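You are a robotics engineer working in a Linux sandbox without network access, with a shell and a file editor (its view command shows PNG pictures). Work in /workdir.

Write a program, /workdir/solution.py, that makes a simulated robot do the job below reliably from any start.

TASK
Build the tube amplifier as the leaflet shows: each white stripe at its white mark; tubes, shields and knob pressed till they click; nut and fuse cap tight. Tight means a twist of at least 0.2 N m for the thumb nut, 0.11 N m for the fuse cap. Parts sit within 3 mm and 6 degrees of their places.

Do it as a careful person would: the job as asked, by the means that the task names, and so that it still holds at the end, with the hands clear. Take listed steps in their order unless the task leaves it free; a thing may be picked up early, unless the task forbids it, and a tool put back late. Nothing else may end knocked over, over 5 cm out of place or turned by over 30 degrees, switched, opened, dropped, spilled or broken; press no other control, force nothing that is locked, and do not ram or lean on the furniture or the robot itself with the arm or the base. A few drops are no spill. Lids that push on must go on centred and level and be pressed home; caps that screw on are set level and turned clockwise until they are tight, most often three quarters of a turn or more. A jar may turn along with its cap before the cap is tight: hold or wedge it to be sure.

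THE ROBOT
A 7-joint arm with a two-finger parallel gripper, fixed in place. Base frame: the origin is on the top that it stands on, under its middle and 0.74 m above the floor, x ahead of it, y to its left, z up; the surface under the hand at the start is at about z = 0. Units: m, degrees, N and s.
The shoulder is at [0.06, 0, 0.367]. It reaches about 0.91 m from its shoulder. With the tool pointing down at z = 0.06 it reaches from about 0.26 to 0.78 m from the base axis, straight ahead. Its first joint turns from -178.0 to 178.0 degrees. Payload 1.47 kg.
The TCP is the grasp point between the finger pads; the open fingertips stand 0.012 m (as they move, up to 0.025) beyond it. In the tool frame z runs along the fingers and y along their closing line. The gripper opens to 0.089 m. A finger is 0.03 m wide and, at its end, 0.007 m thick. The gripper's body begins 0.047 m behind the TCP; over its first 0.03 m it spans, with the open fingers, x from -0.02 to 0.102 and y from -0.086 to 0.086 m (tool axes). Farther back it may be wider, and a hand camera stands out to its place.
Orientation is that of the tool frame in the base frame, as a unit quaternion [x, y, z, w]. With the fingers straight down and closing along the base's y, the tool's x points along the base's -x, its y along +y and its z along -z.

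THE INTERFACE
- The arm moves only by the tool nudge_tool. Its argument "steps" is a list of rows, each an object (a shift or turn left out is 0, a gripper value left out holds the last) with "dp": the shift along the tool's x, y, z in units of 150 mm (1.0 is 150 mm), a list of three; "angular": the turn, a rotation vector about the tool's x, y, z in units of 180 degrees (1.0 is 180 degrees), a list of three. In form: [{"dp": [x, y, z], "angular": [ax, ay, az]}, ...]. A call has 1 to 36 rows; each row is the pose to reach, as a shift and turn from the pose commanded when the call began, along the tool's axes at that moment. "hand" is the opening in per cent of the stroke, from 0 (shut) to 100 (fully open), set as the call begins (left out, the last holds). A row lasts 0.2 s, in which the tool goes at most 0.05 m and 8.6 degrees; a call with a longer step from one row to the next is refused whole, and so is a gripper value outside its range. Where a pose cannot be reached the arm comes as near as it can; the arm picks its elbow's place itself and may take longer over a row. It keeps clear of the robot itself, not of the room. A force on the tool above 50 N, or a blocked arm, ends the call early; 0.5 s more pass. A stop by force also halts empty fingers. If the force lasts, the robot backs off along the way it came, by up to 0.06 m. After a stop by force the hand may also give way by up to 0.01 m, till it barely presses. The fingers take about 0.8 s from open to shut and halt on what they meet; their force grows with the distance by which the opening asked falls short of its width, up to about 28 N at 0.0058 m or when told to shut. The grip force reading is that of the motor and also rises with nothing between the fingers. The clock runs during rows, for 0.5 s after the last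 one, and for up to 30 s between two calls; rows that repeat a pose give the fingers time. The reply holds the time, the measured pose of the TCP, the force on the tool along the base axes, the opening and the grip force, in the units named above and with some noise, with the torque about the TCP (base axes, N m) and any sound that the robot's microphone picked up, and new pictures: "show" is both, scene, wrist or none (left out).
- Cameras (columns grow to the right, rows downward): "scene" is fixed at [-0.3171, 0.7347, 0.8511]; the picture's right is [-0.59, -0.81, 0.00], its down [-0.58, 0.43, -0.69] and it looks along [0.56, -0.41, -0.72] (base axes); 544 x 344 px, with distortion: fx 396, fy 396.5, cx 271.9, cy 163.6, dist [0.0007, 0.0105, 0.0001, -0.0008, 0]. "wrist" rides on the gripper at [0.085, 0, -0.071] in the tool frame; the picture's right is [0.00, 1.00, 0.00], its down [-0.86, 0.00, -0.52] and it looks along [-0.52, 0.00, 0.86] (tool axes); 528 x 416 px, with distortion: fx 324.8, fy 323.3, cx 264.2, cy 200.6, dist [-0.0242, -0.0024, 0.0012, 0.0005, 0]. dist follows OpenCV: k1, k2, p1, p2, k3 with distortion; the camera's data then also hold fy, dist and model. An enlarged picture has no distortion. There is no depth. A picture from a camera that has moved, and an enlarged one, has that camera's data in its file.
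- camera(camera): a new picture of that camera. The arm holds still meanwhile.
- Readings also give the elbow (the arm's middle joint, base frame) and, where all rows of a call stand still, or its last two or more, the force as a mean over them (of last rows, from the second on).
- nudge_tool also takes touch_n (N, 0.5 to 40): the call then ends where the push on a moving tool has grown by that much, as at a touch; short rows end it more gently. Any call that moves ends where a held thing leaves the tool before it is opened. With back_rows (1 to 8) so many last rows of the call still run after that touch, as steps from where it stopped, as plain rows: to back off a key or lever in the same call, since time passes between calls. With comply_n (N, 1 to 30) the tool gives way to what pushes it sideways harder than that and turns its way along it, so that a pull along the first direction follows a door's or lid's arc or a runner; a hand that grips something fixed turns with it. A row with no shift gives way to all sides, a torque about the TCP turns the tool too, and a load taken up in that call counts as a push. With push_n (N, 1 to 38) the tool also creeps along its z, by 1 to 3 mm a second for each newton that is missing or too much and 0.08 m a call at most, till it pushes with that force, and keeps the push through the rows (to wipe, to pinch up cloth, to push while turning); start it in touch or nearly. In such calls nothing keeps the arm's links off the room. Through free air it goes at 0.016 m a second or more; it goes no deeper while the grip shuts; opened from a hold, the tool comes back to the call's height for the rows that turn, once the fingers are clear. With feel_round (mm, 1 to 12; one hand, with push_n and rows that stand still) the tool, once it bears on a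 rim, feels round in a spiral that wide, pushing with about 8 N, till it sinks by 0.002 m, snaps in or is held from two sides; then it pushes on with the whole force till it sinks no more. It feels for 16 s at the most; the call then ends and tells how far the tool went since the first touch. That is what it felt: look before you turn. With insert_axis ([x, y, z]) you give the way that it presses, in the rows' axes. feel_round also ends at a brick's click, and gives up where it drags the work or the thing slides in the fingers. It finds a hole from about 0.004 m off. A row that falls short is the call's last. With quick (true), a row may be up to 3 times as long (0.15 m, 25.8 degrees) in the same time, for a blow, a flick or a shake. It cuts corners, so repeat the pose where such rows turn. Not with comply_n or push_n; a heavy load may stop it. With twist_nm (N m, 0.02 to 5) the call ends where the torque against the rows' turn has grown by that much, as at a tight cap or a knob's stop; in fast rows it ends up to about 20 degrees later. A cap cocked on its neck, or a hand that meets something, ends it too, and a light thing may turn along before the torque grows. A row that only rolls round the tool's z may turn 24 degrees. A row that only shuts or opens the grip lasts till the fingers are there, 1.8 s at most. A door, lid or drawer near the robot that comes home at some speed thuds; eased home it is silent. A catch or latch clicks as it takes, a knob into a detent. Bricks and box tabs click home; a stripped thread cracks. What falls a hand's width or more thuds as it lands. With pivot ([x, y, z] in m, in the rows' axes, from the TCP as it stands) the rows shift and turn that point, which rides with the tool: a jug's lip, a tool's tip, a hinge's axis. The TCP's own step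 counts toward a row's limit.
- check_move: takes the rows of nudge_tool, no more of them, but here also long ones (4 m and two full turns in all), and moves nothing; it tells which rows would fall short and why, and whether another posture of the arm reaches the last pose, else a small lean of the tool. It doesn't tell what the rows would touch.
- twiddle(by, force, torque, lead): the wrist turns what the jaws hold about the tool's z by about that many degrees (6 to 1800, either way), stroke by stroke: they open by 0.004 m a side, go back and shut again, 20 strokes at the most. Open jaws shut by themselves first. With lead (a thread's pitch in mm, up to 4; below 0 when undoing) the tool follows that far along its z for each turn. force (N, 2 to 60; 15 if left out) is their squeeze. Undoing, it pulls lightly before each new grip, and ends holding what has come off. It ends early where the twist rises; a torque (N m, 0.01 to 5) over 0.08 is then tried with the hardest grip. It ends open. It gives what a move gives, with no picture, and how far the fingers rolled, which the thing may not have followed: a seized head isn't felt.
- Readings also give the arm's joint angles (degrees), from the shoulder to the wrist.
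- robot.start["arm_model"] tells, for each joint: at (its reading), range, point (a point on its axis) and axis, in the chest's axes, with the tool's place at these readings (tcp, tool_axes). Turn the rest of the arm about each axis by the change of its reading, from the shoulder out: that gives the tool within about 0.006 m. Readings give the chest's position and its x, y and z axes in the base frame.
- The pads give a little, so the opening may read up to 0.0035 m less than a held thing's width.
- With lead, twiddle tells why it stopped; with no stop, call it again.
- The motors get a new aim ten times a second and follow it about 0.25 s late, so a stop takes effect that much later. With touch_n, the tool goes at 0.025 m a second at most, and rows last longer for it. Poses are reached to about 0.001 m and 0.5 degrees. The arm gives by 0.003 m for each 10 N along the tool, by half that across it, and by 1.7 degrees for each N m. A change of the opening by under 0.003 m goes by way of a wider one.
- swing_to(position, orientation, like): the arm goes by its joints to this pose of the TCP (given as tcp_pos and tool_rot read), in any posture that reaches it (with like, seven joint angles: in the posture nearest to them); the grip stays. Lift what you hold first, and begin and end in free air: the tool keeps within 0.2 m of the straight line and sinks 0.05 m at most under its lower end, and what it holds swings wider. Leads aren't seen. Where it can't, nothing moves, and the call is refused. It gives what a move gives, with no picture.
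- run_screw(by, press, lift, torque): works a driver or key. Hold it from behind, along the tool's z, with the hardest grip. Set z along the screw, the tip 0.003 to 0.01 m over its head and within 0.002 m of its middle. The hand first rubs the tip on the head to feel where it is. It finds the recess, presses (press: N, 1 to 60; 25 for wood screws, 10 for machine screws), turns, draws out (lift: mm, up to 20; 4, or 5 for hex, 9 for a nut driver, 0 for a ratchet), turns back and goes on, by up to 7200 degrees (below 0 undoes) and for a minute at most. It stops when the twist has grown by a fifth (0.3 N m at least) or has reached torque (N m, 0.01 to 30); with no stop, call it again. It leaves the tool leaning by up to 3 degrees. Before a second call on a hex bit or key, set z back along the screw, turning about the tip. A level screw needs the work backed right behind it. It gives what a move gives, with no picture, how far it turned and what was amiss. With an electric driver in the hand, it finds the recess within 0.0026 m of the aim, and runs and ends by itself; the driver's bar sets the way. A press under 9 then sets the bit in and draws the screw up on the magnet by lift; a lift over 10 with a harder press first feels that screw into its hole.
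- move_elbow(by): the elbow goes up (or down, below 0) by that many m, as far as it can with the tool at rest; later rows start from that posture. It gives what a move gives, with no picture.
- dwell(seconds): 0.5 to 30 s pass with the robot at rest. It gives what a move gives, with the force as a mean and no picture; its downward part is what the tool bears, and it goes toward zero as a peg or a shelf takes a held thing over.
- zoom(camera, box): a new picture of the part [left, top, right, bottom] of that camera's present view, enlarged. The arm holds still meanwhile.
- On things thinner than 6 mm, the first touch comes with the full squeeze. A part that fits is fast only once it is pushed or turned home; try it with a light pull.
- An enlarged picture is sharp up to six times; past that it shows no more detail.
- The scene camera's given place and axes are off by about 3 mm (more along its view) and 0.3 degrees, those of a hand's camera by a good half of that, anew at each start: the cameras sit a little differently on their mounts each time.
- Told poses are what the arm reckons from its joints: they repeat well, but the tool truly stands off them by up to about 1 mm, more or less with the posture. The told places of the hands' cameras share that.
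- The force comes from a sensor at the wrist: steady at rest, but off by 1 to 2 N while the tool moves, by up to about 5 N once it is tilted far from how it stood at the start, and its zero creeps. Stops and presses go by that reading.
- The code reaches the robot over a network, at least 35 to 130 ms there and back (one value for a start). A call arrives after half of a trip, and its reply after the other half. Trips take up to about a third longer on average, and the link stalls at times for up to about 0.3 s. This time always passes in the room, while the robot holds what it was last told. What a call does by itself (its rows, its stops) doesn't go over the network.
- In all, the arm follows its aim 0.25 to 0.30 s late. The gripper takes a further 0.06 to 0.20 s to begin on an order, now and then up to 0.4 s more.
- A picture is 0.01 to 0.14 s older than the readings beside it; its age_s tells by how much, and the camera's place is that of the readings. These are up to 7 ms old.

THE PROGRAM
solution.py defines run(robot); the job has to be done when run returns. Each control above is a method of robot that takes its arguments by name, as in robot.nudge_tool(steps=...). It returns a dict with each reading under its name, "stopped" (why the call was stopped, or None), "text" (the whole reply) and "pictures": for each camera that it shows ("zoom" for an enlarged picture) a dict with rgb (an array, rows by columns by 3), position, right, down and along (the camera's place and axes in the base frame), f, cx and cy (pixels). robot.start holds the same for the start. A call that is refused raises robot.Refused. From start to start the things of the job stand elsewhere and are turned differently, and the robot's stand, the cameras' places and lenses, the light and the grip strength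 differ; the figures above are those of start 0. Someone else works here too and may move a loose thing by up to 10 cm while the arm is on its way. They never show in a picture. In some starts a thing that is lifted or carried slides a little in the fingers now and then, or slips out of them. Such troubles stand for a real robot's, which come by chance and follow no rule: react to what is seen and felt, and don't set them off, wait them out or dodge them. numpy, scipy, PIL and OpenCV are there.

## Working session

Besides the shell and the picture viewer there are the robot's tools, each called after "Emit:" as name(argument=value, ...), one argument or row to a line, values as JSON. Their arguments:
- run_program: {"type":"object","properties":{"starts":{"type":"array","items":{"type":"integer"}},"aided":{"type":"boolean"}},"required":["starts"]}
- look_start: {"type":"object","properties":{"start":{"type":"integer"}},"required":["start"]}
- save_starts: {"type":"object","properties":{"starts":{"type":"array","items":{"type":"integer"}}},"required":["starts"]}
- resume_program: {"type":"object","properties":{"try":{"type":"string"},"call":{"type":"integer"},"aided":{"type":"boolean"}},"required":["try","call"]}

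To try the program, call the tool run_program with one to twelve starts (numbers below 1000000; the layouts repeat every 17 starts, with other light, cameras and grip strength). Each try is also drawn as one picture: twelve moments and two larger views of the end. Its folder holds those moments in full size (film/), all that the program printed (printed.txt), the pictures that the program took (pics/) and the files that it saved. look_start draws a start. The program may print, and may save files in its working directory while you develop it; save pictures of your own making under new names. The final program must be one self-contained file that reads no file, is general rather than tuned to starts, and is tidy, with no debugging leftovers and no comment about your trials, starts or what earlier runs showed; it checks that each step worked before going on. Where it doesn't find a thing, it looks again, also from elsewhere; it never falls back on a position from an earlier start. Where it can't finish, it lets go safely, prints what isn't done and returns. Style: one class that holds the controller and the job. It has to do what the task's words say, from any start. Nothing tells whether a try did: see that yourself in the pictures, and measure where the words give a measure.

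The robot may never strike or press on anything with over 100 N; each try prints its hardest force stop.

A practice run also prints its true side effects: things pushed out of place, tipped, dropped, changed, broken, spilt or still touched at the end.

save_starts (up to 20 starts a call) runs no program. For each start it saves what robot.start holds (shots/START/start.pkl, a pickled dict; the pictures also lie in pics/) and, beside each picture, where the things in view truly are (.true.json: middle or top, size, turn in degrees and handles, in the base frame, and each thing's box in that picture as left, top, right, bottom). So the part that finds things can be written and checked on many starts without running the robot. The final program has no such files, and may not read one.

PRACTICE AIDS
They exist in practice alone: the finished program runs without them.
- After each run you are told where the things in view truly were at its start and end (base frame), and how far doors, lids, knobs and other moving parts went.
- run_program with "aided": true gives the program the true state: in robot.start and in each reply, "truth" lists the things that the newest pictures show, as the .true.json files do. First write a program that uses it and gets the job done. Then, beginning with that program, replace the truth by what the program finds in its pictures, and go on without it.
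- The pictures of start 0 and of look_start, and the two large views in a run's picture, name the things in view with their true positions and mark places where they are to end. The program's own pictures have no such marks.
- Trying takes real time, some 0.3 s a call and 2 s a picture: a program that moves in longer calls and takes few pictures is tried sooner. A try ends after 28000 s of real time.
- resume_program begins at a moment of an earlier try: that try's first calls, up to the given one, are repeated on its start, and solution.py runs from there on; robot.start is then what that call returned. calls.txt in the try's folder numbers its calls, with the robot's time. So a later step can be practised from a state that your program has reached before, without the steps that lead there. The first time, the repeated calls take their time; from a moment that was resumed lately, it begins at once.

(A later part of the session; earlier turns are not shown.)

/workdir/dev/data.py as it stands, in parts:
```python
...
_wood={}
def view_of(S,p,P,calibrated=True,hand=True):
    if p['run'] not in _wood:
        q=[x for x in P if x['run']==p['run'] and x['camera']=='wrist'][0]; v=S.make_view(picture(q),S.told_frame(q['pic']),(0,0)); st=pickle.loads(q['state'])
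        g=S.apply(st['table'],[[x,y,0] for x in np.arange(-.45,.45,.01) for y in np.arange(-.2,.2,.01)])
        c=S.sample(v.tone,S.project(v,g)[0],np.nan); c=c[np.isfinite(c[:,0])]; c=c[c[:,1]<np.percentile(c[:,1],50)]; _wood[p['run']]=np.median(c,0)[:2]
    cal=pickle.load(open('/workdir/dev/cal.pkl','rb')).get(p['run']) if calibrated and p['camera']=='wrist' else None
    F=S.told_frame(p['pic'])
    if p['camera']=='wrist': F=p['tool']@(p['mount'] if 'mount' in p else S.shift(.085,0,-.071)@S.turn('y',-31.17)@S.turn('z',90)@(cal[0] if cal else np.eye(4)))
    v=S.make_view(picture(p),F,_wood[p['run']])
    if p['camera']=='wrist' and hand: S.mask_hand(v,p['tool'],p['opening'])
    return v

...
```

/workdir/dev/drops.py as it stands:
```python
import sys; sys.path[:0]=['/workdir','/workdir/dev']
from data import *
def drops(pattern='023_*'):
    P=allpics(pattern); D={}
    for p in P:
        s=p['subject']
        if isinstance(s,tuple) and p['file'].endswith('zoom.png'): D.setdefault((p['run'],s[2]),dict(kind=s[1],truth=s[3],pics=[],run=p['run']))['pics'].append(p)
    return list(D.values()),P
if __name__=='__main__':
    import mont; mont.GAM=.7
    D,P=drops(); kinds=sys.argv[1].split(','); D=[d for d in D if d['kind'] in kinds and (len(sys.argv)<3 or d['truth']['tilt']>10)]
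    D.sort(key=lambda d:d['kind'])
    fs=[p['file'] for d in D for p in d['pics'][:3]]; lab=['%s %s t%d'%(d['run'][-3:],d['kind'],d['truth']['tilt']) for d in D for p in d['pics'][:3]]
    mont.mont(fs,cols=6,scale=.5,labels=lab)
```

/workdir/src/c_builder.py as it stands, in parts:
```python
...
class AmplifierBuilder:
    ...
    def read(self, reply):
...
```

View /workdir/pics/a.png

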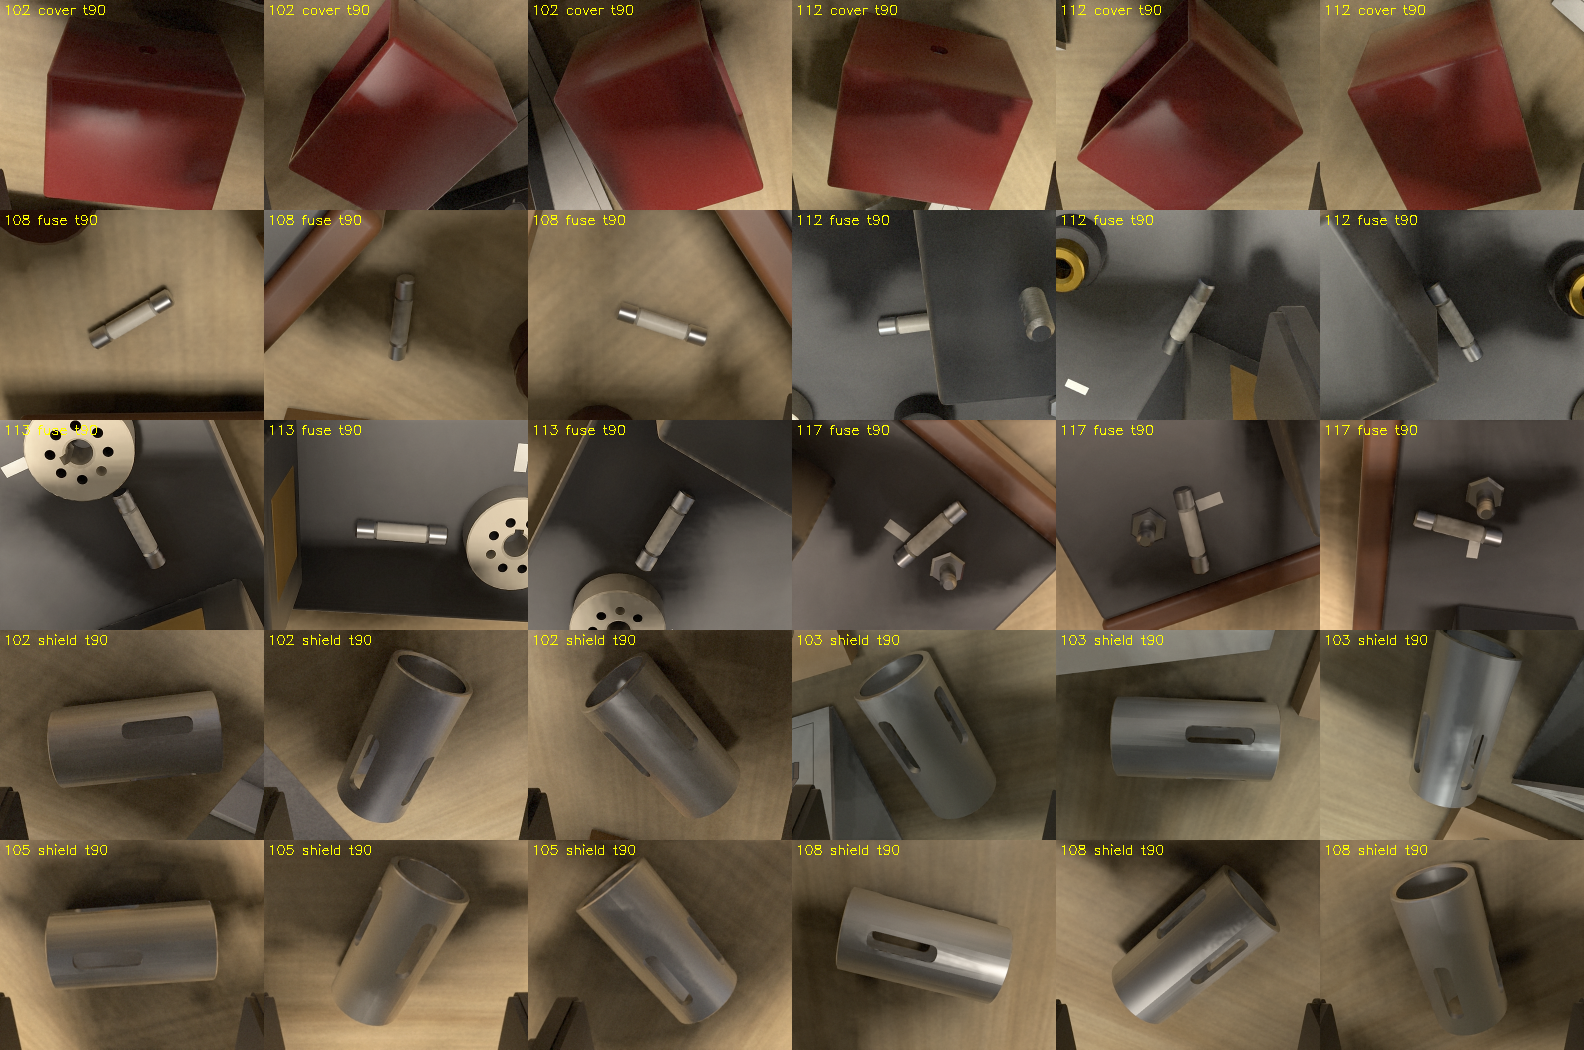

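```bash
cd /workdir && python3 - <<'E'
p='dev/data.py'; s=open(p).read()
s=s.replace("""    if p['run'] not in _wood:
""","""    if p['run'] not in _wood and 'mount' in p: _wood[p['run']]=pickle.loads([x for x in P if x['run']==p['run']][-1]['state'])['wood']
    if p['run'] not in _wood:
""")
open(p,'w').write(s)
E
python3 dev/w30.py "thumb nut,fuse cap,knob"; python3 dev/w30.py shield,cover,fuse
```

```text
102 thumb nut t180 1  stan 0.55 0.71 m0.00 | lyin 0.26 0.71 m0.00 | over 0.59 0.71 m0.46  
102 fuse cap t180 3  stan 0.47 0.46 m0.00 | lyin 0.30 0.75 m0.41 | over 0.51 0.00 m0.37  
102 knob t0 3  stan 0.67 0.63 m0.00 | lyin 0.21 0.75 m0.08 | over 0.45 0.53 m-0.08  
103 thumb nut t0 3  stan 0.83 0.88 m0.00 | lyin 0.23 0.83 m0.03 | over 0.51 0.88 m0.09  
103 knob t180 3  stan 0.57 0.56 m0.00 | lyin 0.17 0.83 m0.16 | over 0.61 0.35 m0.63  
103 fuse cap t0 3  stan 0.77 0.60 m0.00 | lyin 0.28 0.33 m0.34 | over 0.58 -0.05 m0.00  
105 thumb nut t180 3  stan 0.53 0.88 m0.00 | lyin 0.22 0.82 m0.12 | over 0.70 0.88 m0.51  
105 knob t0 3  stan 0.65 0.48 m0.00 | lyin 0.22 0.79 m-0.00 | over 0.47 0.53 m-0.07  
105 fuse cap t0 3  stan 0.62 0.68 m0.00 | lyin 0.33 0.65 m0.31 | over 0.58 0.20 m-0.00  
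108 fuse cap t0 3  stan 0.75 0.66 m0.00 | lyin 0.35 0.27 m0.09 | over 0.53 0.10 m-0.01  
108 thumb nut t0 3  stan 0.81 0.88 m0.00 | lyin 0.27 0.83 m0.03 | over 0.60 0.88 m0.11  
108 knob t0 3  stan 0.67 0.67 m0.00 | lyin 0.22 0.70 m0.02 | over 0.48 0.45 m-0.05  
110 fuse cap t0 3  stan 0.75 0.62 m0.00 | lyin 0.30 0.76 m0.24 | over 0.58 0.20 m0.03  
110 thumb nut t0 3  stan 0.78 0.88 m0.00 | lyin 0.31 0.80 m0.12 | over 0.49 0.88 m0.07  
112 knob t180 3  stan 0.64 0.66 m0.00 | lyin 0.17 0.77 m0.06 | over 0.68 0.21 m0.55  
112 thumb nut t0 3  stan 0.82 0.88 m0.00 | lyin 0.26 0.88 m0.08 | over 0.43 0.88 m0.10  
113 knob t180 3  stan 0.65 0.70 m0.00 | lyin 0.23 0.83 m0.13 | over 0.71 0.31 m0.67  
113 fuse cap t180 3  stan 0.70 0.66 m0.00 | lyin 0.38 0.65 m0.45 | over 0.72 0.07 m0.29  
113 thumb nut t180 3  stan 0.44 0.86 m0.00 | lyin 0.19 0.83 m0.12 | over 0.68 0.88 m0.58  
117 thumb nut t180 3  stan 0.52 0.86 m0.00 | lyin 0.19 0.88 m0.14 | over 0.79 0.88 m0.64  
117 knob t0 3  stan 0.64 0.89 m0.00 | lyin 0.21 0.87 m0.04 | over 0.47 0.69 m-0.06  
117 fuse cap t180 3  stan 0.62 0.66 m0.00 | lyin 0.33 0.63 m0.44 | over 0.72 0.10 m0.41  
102 cover t90 3  stan 0.56 0.90 m0.01 | lyin 0.72 0.78 m0.41 | over 0.51 0.00 m0.00  [(0.72, 0.41), (0.74, 0.12), (0.74, 0.13)]
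102 fuse t0 3  lyin 0.10 -0.05 m0.12  
102 shield t90 3  stan 0.07 0.30 m0.01 | lyin 0.64 0.10 m0.33 | over 0.05 0.00 m0.07  [(0.61, 0.18), (0.64, 0.33)]
102 shield t90 3  stan 0.03 0.35 m0.02 | lyin 0.63 0.15 m0.44 | over 0.05 0.00 m0.08  [(0.6, 0.21), (0.63, 0.44)]
103 shield t90 3  stan 0.04 0.43 m0.07 | lyin 0.70 0.20 m0.46 | over 0.05 0.00 m0.11  [(0.69, 0.22), (0.7, 0.46)]
103 fuse t0 3  lyin 0.06 0.93 m0.10  
103 cover t0 3  stan 0.80 0.94 m0.74 | lyin 0.53 0.56 m0.08 | over 0.68 0.00 m0.00  [(0.8, 0.74)]
103 shield t90 3  stan 0.06 0.28 m0.03 | lyin 0.67 0.34 m0.41 | over 0.06 0.00 m0.07  [(0.67, 0.21), (0.67, 0.22), (0.67, 0.41)]
105 shield t90 3  stan 0.05 0.43 m0.02 | lyin 0.65 0.45 m0.35 | over 0.08 0.00 m0.03  [(0.65, 0.35), (0.68, 0.2)]
105 shield t90 3  stan 0.06 0.47 m0.05 | lyin 0.61 0.34 m0.29 | over 0.05 0.00 m0.04  [(0.6, 0.16), (0.6, 0.17), (0.61, 0.29)]
105 cover t0 3  stan 0.81 0.93 m0.65 | lyin 0.53 0.58 m0.13 | over 0.70 0.00 m0.00  [(0.81, 0.64), (0.81, 0.65)]
108 shield t90 3  stan 0.07 0.23 m0.05 | lyin 0.67 0.07 m0.55 | over 0.10 0.00 m0.07  [(0.65, 0.22), (0.67, 0.55)]
108 fuse t90 3  lyin 0.38 0.81 m0.09  
108 shield t90 3  stan 0.05 0.28 m0.04 | lyin 0.66 0.36 m0.44 | over 0.08 0.00 m0.16  [(0.66, 0.43), (0.66, 0.44), (0.67, 0.27), (0.67, 0.28)]
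110 shield t90 3  stan 0.05 0.55 m0.04 | lyin 0.68 0.39 m0.44 | over 0.04 0.00 m0.08  [(0.65, 0.21), (0.66, 0.24), (0.66, 0.25), (0.68, 0.44)]
110 shield t142 3  stan 0.20 0.59 m0.12 | lyin 0.17 0.83 m0.16 | over 0.05 0.00 m0.08  [(0.07, 0.04), (0.14, 0.09), (0.16, 0.09), (0.17, 0.04), (0.17, 0.15), (0.17, 0.16)]
112 shield t90 3  stan 0.06 0.43 m0.05 | lyin 0.64 0.52 m0.35 | over 0.06 0.00 m0.05  [(0.64, 0.35), (0.68, 0.22), (0.68, 0.23)]
112 fuse t90 3  lyin 0.35 0.93 m0.14  
112 cover t90 3  stan 0.54 0.92 m-0.01 | lyin 0.77 0.70 m0.50 | over 0.48 0.00 m0.00  [(0.76, 0.34), (0.77, 0.5)]
113 fuse t90 3  lyin 0.57 0.93 m0.28  
113 shield t0 3  stan 0.67 0.94 m0.26 | lyin 0.11 0.09 m0.13 | over 0.57 0.00 m0.25  [(0.67, 0.26)]
113 shield t90 3  stan 0.06 0.35 m0.03 | lyin 0.71 0.19 m0.49 | over 0.02 0.00 m0.03  [(0.71, 0.34), (0.71, 0.49)]
117 fuse t90 3  lyin 0.46 0.93 m0.24  
```

View /workdir/pics/a.png

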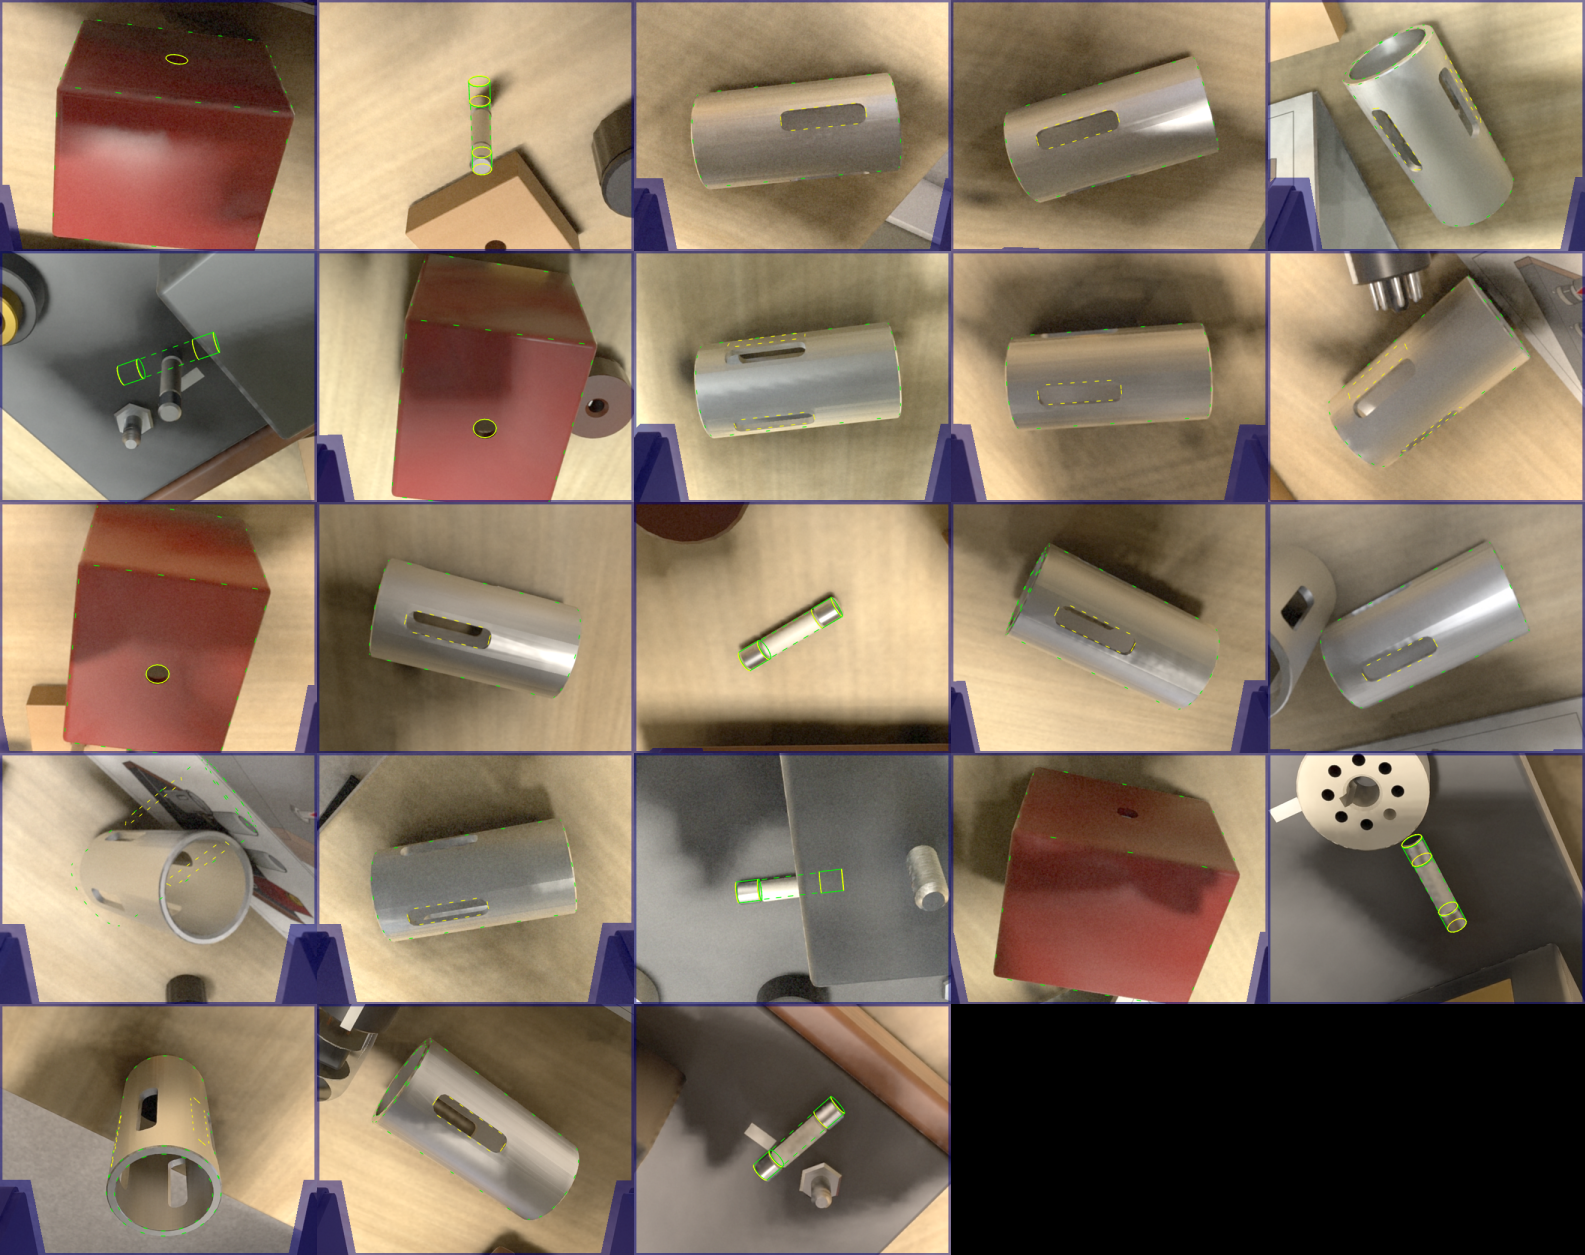

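```bash
cd /workdir; ls; ls src dev; wc src/*; cat src/a_geometry.py
```

```text
__pycache__
dev
pics
runs
shots
solution.py
src
start0
dev:
cal.pkl
cal.py
cam.py
data.py
drops.py
e1.py
e2.py
e3.py
e4.py
e5.py
e6.py
kin.py
kin_exp.py
lg.sh
lib0.py
mall.sh
mk.sh
mock.py
mont.py
ov.py
ov2.py
res.py
t1.py
t2.py
t3.py
t4.py
t5.py
t6.py
t7.py
t8.py
tables.pkl
tri.pkl
tri.py
truth.py
v1.py
v2.py
v3.py
v4.py
v5.py
v6.py
v7.py
w1.py
w10.py
w11.py
w12.py
w13.py
w14.py
w15.py
w16.py
w17.py
w18.py
w19.py
w2.py
w20.py
w21.py
w22.py
w23.py
w3.py
w30.py
w4.py
w5.py
w6.py
w7.py
w8.py
w9.py
world.py
x

src:
a_geometry.py
b_vision.py
c_builder.py
y_aided.py
y_collect.py
y_dev.py
y_drops.py
y_exp.py
z_log.py
  381  2310 17224 src/a_geometry.py
  537  3634 27257 src/b_vision.py
  848  4645 43997 src/c_builder.py
    2    16   251 src/y_aided.py
   24    89  1554 src/y_collect.py
    6    38   530 src/y_dev.py
   48   148  2882 src/y_drops.py
   19    62   922 src/y_exp.py
   40   305  3020 src/z_log.py
 1905 11247 97637 total
"""Build the tube amplifier: cover, thumb nut, fuse, fuse cap, knob, tubes and shields.

Things are found by fitting their edges to the pictures. Grasps and routes are chosen with a
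sphere model of the arm. Poses are 4 x 4 frames; lengths are in metres, angles in degrees.
A part's frame lies at its foot, with z along its axis and x toward its white stripe.
"""
import itertools
from types import SimpleNamespace as Record

import cv2
import numpy as np
from scipy.spatial.transform import Rotation

SHOULDER = np.array([.06, 0, .367])
UP = np.array([0, 0, 1.])
STROKE = .089
PLAY = .012
LOOKING = .07
HOVER = .09
TABLE = (.98, .82)
STUD = (.0824, .0358)

# width: between the pads; tips: fingertip height over the foot; mounts: places on the deck;
# mouth and home: height of the foot where it first meets its mount, and when seated;
# repeat: the turn after which the part fits again (0: any).
PARTS = {
    'cover': Record(width=.056, depth=.070, height=.058, tips=.030, repeat=180,
                    mounts=[STUD], mouth=.104, home=.050),
    'thumb nut': Record(width=.027, height=.014, tips=.003, repeat=0, tight=.2, pitch=.001, thread=.006,
                        mounts=[STUD], mouth=.119, home=.108),
    'fuse': Record(width=.006, height=.032, tips=.020, repeat=0,
                   mounts=[(.0468, -.0465)], mouth=.068, home=.052),
    'fuse cap': Record(width=.026, height=.025, tips=.009, repeat=0, tight=.11, pitch=.002, thread=.0065,
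                       mounts=[(.0468, -.0465)], mouth=.0696, home=.0625),
    'knob': Record(width=.031, height=.018, tips=.004, repeat=360, mark=90, clicks=True,
                   mounts=[(.1053, -.0465)], mouth=.064, home=.053),
    'tall tube': Record(width=.035, height=.101, tips=.056, repeat=360, mark=-90, clicks=True,
                        mounts=[(-.0155, .0423), (-.088, .0423)], mouth=.063, home=.0515),
    'short tube': Record(width=.031, height=.073, tips=.038, repeat=360, mark=-90, clicks=True,
                         mounts=[(-.0155, -.0363), (-.088, -.0363)], mouth=.063, home=.0515),
    'shield': Record(width=.039, height=.078, tips=.048, repeat=0, clicks=True,
                     mounts=[(-.0155, -.0363), (-.088, -.0363)], mouth=.1245, home=.050),
}
# holes: where the parts of these kinds stand; floor: the height of their feet there.
RACKS = {
    'holder': Record(width=.124, depth=.124, height=.018, kinds=('tall tube', 'short tube'),
                     holes=[(x, y) for x in (-.035, .035) for y in (-.035, .035)], floor=.005),
    'block': Record(width=.044, depth=.044, height=.014, kinds=('fuse',), holes=[(0, 0)], floor=0),
}
THINGS = {**RACKS, **PARTS}
TRANSFORMER = Record(width=.047, depth=.061, height=.104, tips=.08)


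# ---------------------------------------------------------------- frames

def turn(axis, degrees):
    """A turn about 'x', 'y' or 'z'. An array of angles gives a stack of frames."""
    angle = np.radians(degrees)
    frame = np.zeros(np.shape(angle) + (4, 4)) + np.eye(4)
    i, j = {'x': (1, 2), 'y': (2, 0), 'z': (0, 1)}[axis]
    frame[..., i, i] = frame[..., j, j] = np.cos(angle)
    frame[..., j, i], frame[..., i, j] = np.sin(angle), -np.sin(angle)
    return frame


def shift(x=0, y=0, z=0):
    offset = np.stack(np.broadcast_arrays(x, y, z), -1)
    frame = np.zeros(offset.shape[:-1] + (4, 4)) + np.eye(4)
    frame[..., :3, 3] = offset
    return frame


def spin(vector):
    """The frame of a rotation vector in radians."""
    frame = np.zeros(np.shape(vector)[:-1] + (4, 4)) + np.eye(4)
    frame[..., :3, :3] = Rotation.from_rotvec(vector).as_matrix()
    return frame


def rotation_vector(frame):
    return Rotation.from_matrix(frame[..., :3, :3]).as_rotvec()


def moved(frame, offset):
    """The frame shifted along the base axes."""
    return shift(*np.moveaxis(np.asarray(offset), -1, 0)) @ frame


def inverse(frame):
    return np.linalg.inv(frame)


def apply(frame, points):
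    return np.asarray(points) @ np.swapaxes(frame[..., :3, :3], -1, -2) + frame[..., None, :3, 3]


def length(vectors):
    return np.linalg.norm(vectors, axis=-1)


def unit(vectors):
    return vectors / (length(vectors)[..., None] + 1e-12)


def dot(a, b):
    return (a * b).sum(-1)


def heading(vectors):
    return np.degrees(np.arctan2(vectors[..., 1], vectors[..., 0]))


def wrap(degrees):
    return (degrees + 180) % 360 - 180


def is_upright(frame):
    return frame[2, 2] > .7


def middle(thing):
    return apply(thing.frame, [THINGS[thing.kind].height / 2 * UP])[0]


def apart(first, second):
    """How far the points of a hand-sized thing lie apart between two frames."""
    probes = [[0, 0, 0], [0, 0, .06], [.04, 0, 0]]
    return length(apply(first, probes) - apply(second, probes)).max()


def line(start, goal, count=30):
    """Frames from start to goal along a straight line, turning evenly."""
    share = np.linspace(0, 1, count)[:, None]
    frames = start @ spin(share * rotation_vector(inverse(start) @ goal))
    frames[:, :3, 3] = start[:3, 3] + share * (goal - start)[:3, 3]
    return frames


# ---------------------------------------------------------------- solids and the arm's model

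def prism(frame, size_x, size_y, low, high, corner=0., margin=.012):
    """An upright solid in `frame`; `margin` is the room that the arm likes to leave round it."""
    return Record(into=inverse(frame @ shift(z=(low + high) / 2)), corner=corner, margin=margin,
                  half=np.array([size_x / 2 - corner, size_y / 2 - corner, (high - low) / 2]))


def cylinder(frame, width, low, high, margin=.012):
    return prism(frame, width, width, low, high, width / 2, margin)


def distance(points, solid):
    """Signed distance of points from a solid."""
    x, y, z = np.moveaxis(np.abs(apply(solid.into, points)) - solid.half, -1, 0)
    flat = np.hypot(np.maximum(x, 0), np.maximum(y, 0)) + np.minimum(np.maximum(x, y), 0)
    flat -= solid.corner
    return np.hypot(np.maximum(flat, 0), np.maximum(z, 0)) + np.minimum(np.maximum(flat, z), 0)


def solid_of(thing):
    spec = THINGS[thing.kind]
    if hasattr(spec, 'depth'):
        return prism(thing.frame, spec.width, spec.depth, 0, spec.height,
                     margin=.004 if thing.kind in RACKS else .012)
    return cylinder(thing.frame, spec.width, 0, spec.height)


def chassis_solids(chassis):
    stud = chassis @ shift(*STUD)
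    core = [prism(stud, .048, .063, 0, .104, margin=.002), cylinder(stud, .006, 0, .119, .002)]
    for solid in core:
        solid.transformer = True
    return [prism(chassis, .294, .164, 0, .051, margin=.003)] + core


def mount_frame(chassis, spec, mount):
    return chassis @ shift(*mount, spec.home) @ turn('z', getattr(spec, 'mark', 0))


def percent(opening):
    return float(np.clip(100 * opening / STROKE, 0, 100))


def fingertip(opening):
    """How far the fingertips stand beyond the TCP."""
    return np.sqrt(.055 ** 2 - (opening / 2 - .009) ** 2) - .0299


def hand_spheres(opening):
    """The hand as rows of x, y, z and radius in the tool frame."""
    tip, inner = fingertip(opening), opening / 2
    spheres = [(-.04, 0, -.095, .018), (-.04, 0, -.122, .018), (.091, 0, -.078, .022),
               (.091, 0, -.097, .022), (.05, 0, -.125, .014), (.07, 0, -.11, .014),
               (0, 0, -.072, .025), (0, 0, -.17, .045), (0, 0, -.21, .045), (0, 0, -.25, .05)]
    for side in (-1, 1):
        for back, thick in ((0, .007), (.01, .008), (.02, .013), (.03, .015), (.04, .018),
                            (.05, .026), (.061, .034)):
            spheres += [(x, side * (inner + thick), tip - back, 0) for x in (-.015, 0, .015)]
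        spheres += [(x, side * inner, tip - back, 0) for x in (-.015, .015) for back in (0, .02)]
        spheres += [(0, side * (inner + .031), z, .016) for z in (-.057, -.08)]
        spheres += [(0, side * .03, -.072, .025), (0, side * .016, -.105, .038),
                    (0, side * .016, -.135, .038)]
    return np.array(spheres)


def span(spec, grip=None):
    """A part's width between the pads in this grip, or else in the widest."""
    return spec.width if grip is not None and abs(grip[1, 1]) < .7 else getattr(spec, 'depth', spec.width)


def laden_spheres(spec, grip):
    """The hand with a part in it; `grip` is the part's frame in the tool frame."""
    if hasattr(spec, 'depth'):
        rim = [(x * spec.width / 2, y * spec.depth / 2) for x in (-1, 0, 1) for y in (-1, 0, 1)]
    else:
        rim = spec.width / 2 * turn('z', np.arange(0, 360, 45))[:, :2, 0]
    points = [(x, y, z) for x, y in rim for z in np.linspace(0, spec.height, 4)]
    return np.vstack([hand_spheres(span(spec, grip)), np.c_[apply(grip, points), np.zeros(len(points))]])


def forward(joints):
    """The tool's frames for a stack of joint angles."""
    frame = shift(*SHOULDER)
    links = [(0, 0), (0, 0), (0, 0), (.0525, .293), (-.0775, .3425), (0, 0), (-.076, .247)]
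    for (x, z), axis, angle in zip(links, 'zyzyzyz', joints.T):
        frame = frame @ shift(x, 0, z) @ turn(axis, angle)
    return frame @ turn('z', 180)


def joints_for(tool):
    """Joint angles that bring the tool to this frame with the elbow up."""
    bearing = heading(tool[:3, 3] - SHOULDER)
    joints = np.array([bearing, 0, 0, 130, 0, 50, wrap(bearing - heading(tool[:3, 0]))])
    trials = np.diag([1, 1, .3, 1, 1, 1, 1])
    for _ in range(16):
        tools = forward(np.vstack([joints, joints + trials]))
        errors = np.c_[(tool - tools)[:, :3, 3], .25 * rotation_vector(tool @ inverse(tools))]
        slopes = errors[0] - errors[1:]
        step = slopes @ np.linalg.solve(slopes.T @ slopes + 1e-7 * np.eye(6), errors[0]) @ trials
        joints = joints + step / max(1, np.abs(step).max() / 25)
    return wrap(joints + [0, 0, 0, -90, 0, 0, 0]) + [0, 0, 0, 90, 0, 0, 0]


def arm_posture(tools):
    """The elbow-up posture for a stack of tool frames: its strain and the links' spheres."""
    axis = tools[:, :3, 2]
    flange = tools[:, :3, 3] - .247 * axis - SHOULDER
    upper, fore = np.hypot(.0525, .293), np.hypot(.0775, .3425)
    hinge = unit(np.cross(UP, flange))
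    for _ in range(10):
        wrist = flange + .076 * unit(np.cross(hinge, axis))
        side, span = unit(np.cross(UP, wrist)), length(wrist)
        outward = np.cross(side, UP)
        fold = np.arccos(np.clip((span ** 2 - upper ** 2 - fore ** 2) / (2 * upper * fore), -1, 1))
        pitch = (np.arctan2(dot(wrist, outward), wrist[:, 2])
                 - np.arctan2(fore * np.sin(fold), upper + fore * np.cos(fold)))
        slope = (pitch + fold + np.arctan2(.0775, .3425))[:, None]
        forearm = np.sin(slope) * outward + np.cos(slope) * UP
        hinge = unit(hinge + unit(np.cross(forearm, axis) + .45 * side))
    elbow = upper * (np.sin(pitch)[:, None] * outward + np.cos(pitch)[:, None] * UP)
    bend = np.degrees(fold) + 22.9
    twist = np.degrees(np.arccos(np.clip(dot(hinge, side), -1, 1)))
    roll = np.degrees(np.arccos(np.clip(-dot(hinge, tools[:, :3, 1]), -1, 1)))
    strain = (twist / 70) ** 2
    for value, easy, limit in ((bend, 162, 177), (-bend, -65, -40), (twist, 80, 115),
                               (roll, 145, 169), (-length(wrist[:, :2]), -.11, -.06)):
        share = np.maximum(value - easy, 0) / (limit - easy)
        strain = strain + np.where(share < 1, 3 * share ** 2, np.inf)
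    links = [(wrist, .05), ((wrist + flange) / 2, .055), (elbow, .07), (elbow - .06 * side, .06)]
    links += [(wrist - back * forearm - aside * hinge, .045) for back, aside in
              ((0, .055), (.06, .06), (.12, .04), (.18, 0), (.25, 0), (.32, 0))]
    trunk = [(0 * side, .062), (.06 * side, .06), (.3 * elbow + .04 * side, .055),
             (.6 * elbow, .055)]

    def stack(spheres):
        return np.stack([c for c, _ in spheres], 1) + SHOULDER, np.array([r for _, r in spheres])

    return strain, stack(links), stack(trunk)


def risk(tools, spheres, solids, most_strain=np.inf):
    """What it costs to hold the tool at each of these frames; infinite where it cannot be."""
    shape, tools = tools.shape[:-2], tools.reshape(-1, 4, 4)
    strain, (links, link_radii), (trunk, trunk_radii) = arm_posture(tools)
    hand = apply(tools, spheres[:, :3])
    big = (spheres[:, 3] > 0) | (spheres[:, 2] > .025)

    def penalty(gap, margin):
        return np.where(gap > .0015, 6 * np.maximum(1 - gap / margin, 0) ** 2, np.inf)

    # The arm can turn its elbow aside for its own pole, so that only counts as strain.
    strain += 6 * np.clip(.4 - (distance(links, POLE) - link_radii).min(1) / .05, 0, None) ** 2
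    gaps = length(hand[:, big, None] - trunk[:, None]) - spheres[big, 3, None] - trunk_radii
    cost = np.minimum(strain, most_strain) + penalty(gaps.min((1, 2)) - .005, .02)
    for solid in solids:
        near = np.isfinite(cost) & (distance(tools[:, :3, 3], solid) < .35)
        gap = (distance(hand[near], solid) - spheres[:, 3]).min(1, initial=1)
        cost[near] += penalty(gap, solid.margin)
        if solid.into is not POLE.into:
            cost += penalty((distance(links, solid) - link_radii).min(1), .04)
    return cost.reshape(shape)


def way_out(tools):
    """The steepest way up that keeps a part between the open pads."""
    closing = tools[..., :3, 1]
    return unit(UP - closing * closing[..., 2:])


def grasp_options(spec, frame):
    """Tool frames in the part's frame, by yaw and by style, and what each of them costs."""
    yaws = np.arange(0, 360, 90 if hasattr(spec, 'depth') else 10)
    if is_upright(frame):
        tilts = np.array([0, 8, -8, 16, -16, 25, -25, 35, -35, 45, -45, 55, -55])
        angles = np.radians(np.abs(tilts))
        heights, bites = spec.tips + .012 * np.cos(angles) + .015 * np.sin(angles), .012
        costs = (tilts / 16) ** 2
    else:
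        slants = np.array([45, 55, 65, 78, 90, 105, 120])
        tilts, shares, bites = map(np.ravel, np.meshgrid(np.r_[slants, -slants],
                                                         (.68, .5, .32), (.012, .005)))
        heights = shares * spec.height
        costs = (tilts / 70) ** 2 + 3 * (.68 - shares) + 2 * (bites < .01)
    grasps = (turn('z', yaws)[:, None] @ shift(z=heights) @ turn('x', 180) @ turn('y', tilts)
              @ shift(z=bites - fingertip(spec.width)))
    tools, hand = frame @ grasps, hand_spheres(spec.width + PLAY)
    tips = np.vstack([hand, hand_spheres(spec.width)])
    lift = np.maximum(.003 - apply(tools, tips[tips[:, 2] > .01, :3])[..., 2].min(-1), 0)
    grasps = inverse(frame) @ moved(tools, lift[..., None] * way_out(tools))
    body = hand[hand[:, 3] > 0]
    room = distance(apply(grasps, body[:, :3]), cylinder(np.eye(4), spec.width, 0, spec.height))
    good = ((room - body[:, 3]).min(-1) > .003) & (lift < bites - .003 + .25 * bites)
    good &= (tools[..., 2, 2] < -.55) & (np.abs(tools[..., 2, 1]) < .55)
    return yaws, grasps, np.where(good, costs + 12 * tools[..., 2, 1] ** 2, np.inf)


def station_risk(tools, spec, solids, rise=None, costs=0.):
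    """Adds the risk of setting a part down from `rise` at these tool frames, or else of taking it."""
    stops = [(0, 0, PLAY), (0, 0, 0)]
    if rise is None:
        stops += [(0, back, PLAY) for back in (.02, .05, HOVER)] + [(.02, 0, 0)]
    else:
        stops += [(up, 0, PLAY) for up in (.015, .035, .06, rise)]
    worst = np.where(np.isfinite(costs), np.zeros(tools.shape[:-2]), np.inf)
    for up, back, play in stops:
        left = np.isfinite(worst)
        if left.any():
            there = moved(tools[left] @ shift(z=-back), up * way_out(tools[left]))
            cost = risk(there, hand_spheres(span(spec) + play), solids)
            # A part that cannot be lifted where it stands can still be drawn aside first.
            worst[left] = np.maximum(worst[left], cost.clip(max=12 if up and rise is None else None))
    return costs + worst


def stroke_cost(costs):
    """What screwing adds at each yaw: it needs a wide free run, most of it still ahead."""
    free = costs < costs.min(0) + 4
    ahead, behind = (np.cumprod([np.roll(free, sense * k, 0) for k in range(33)], 0).sum(0) * 10
                     for sense in (1, -1))
    return 300 / np.clip(ahead + behind - 20, 1, 320) + 60 / (ahead + 1)


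def mounting_cost(chassis):
    """How awkward the whole job is with the chassis standing at this frame."""
    total, solids = 0, STAND + chassis_solids(chassis)
    for kind, spec in PARTS.items():
        for mount in spec.mounts:
            target = mount_frame(chassis, spec, mount)
            _, grasps, costs = grasp_options(spec, target)
            costs = station_risk(target @ grasps, spec, solids, spec.mouth - spec.home + .06, costs)
            if hasattr(spec, 'tight'):
                costs += stroke_cost(costs)
            total += min(costs.min(), 40) ** 2 / 8
            solids = solids + [solid_of(Record(kind=kind, frame=target))] * (kind != 'fuse') * (
                kind != 'short tube')
    return total


POLE = cylinder(shift(-.095, .17), .075, .1, 2, margin=.03)
STAND = [POLE, prism(shift(.0025, .0485), .283, .361, .06, .104, margin=.015),
         cylinder(shift(.06), .14, 0, .115), cylinder(shift(.06), .11, .1, .33, margin=.02)]
UNDER_STAND = prism(shift(.0025, .0485), .24, .31, 0, .104)
```

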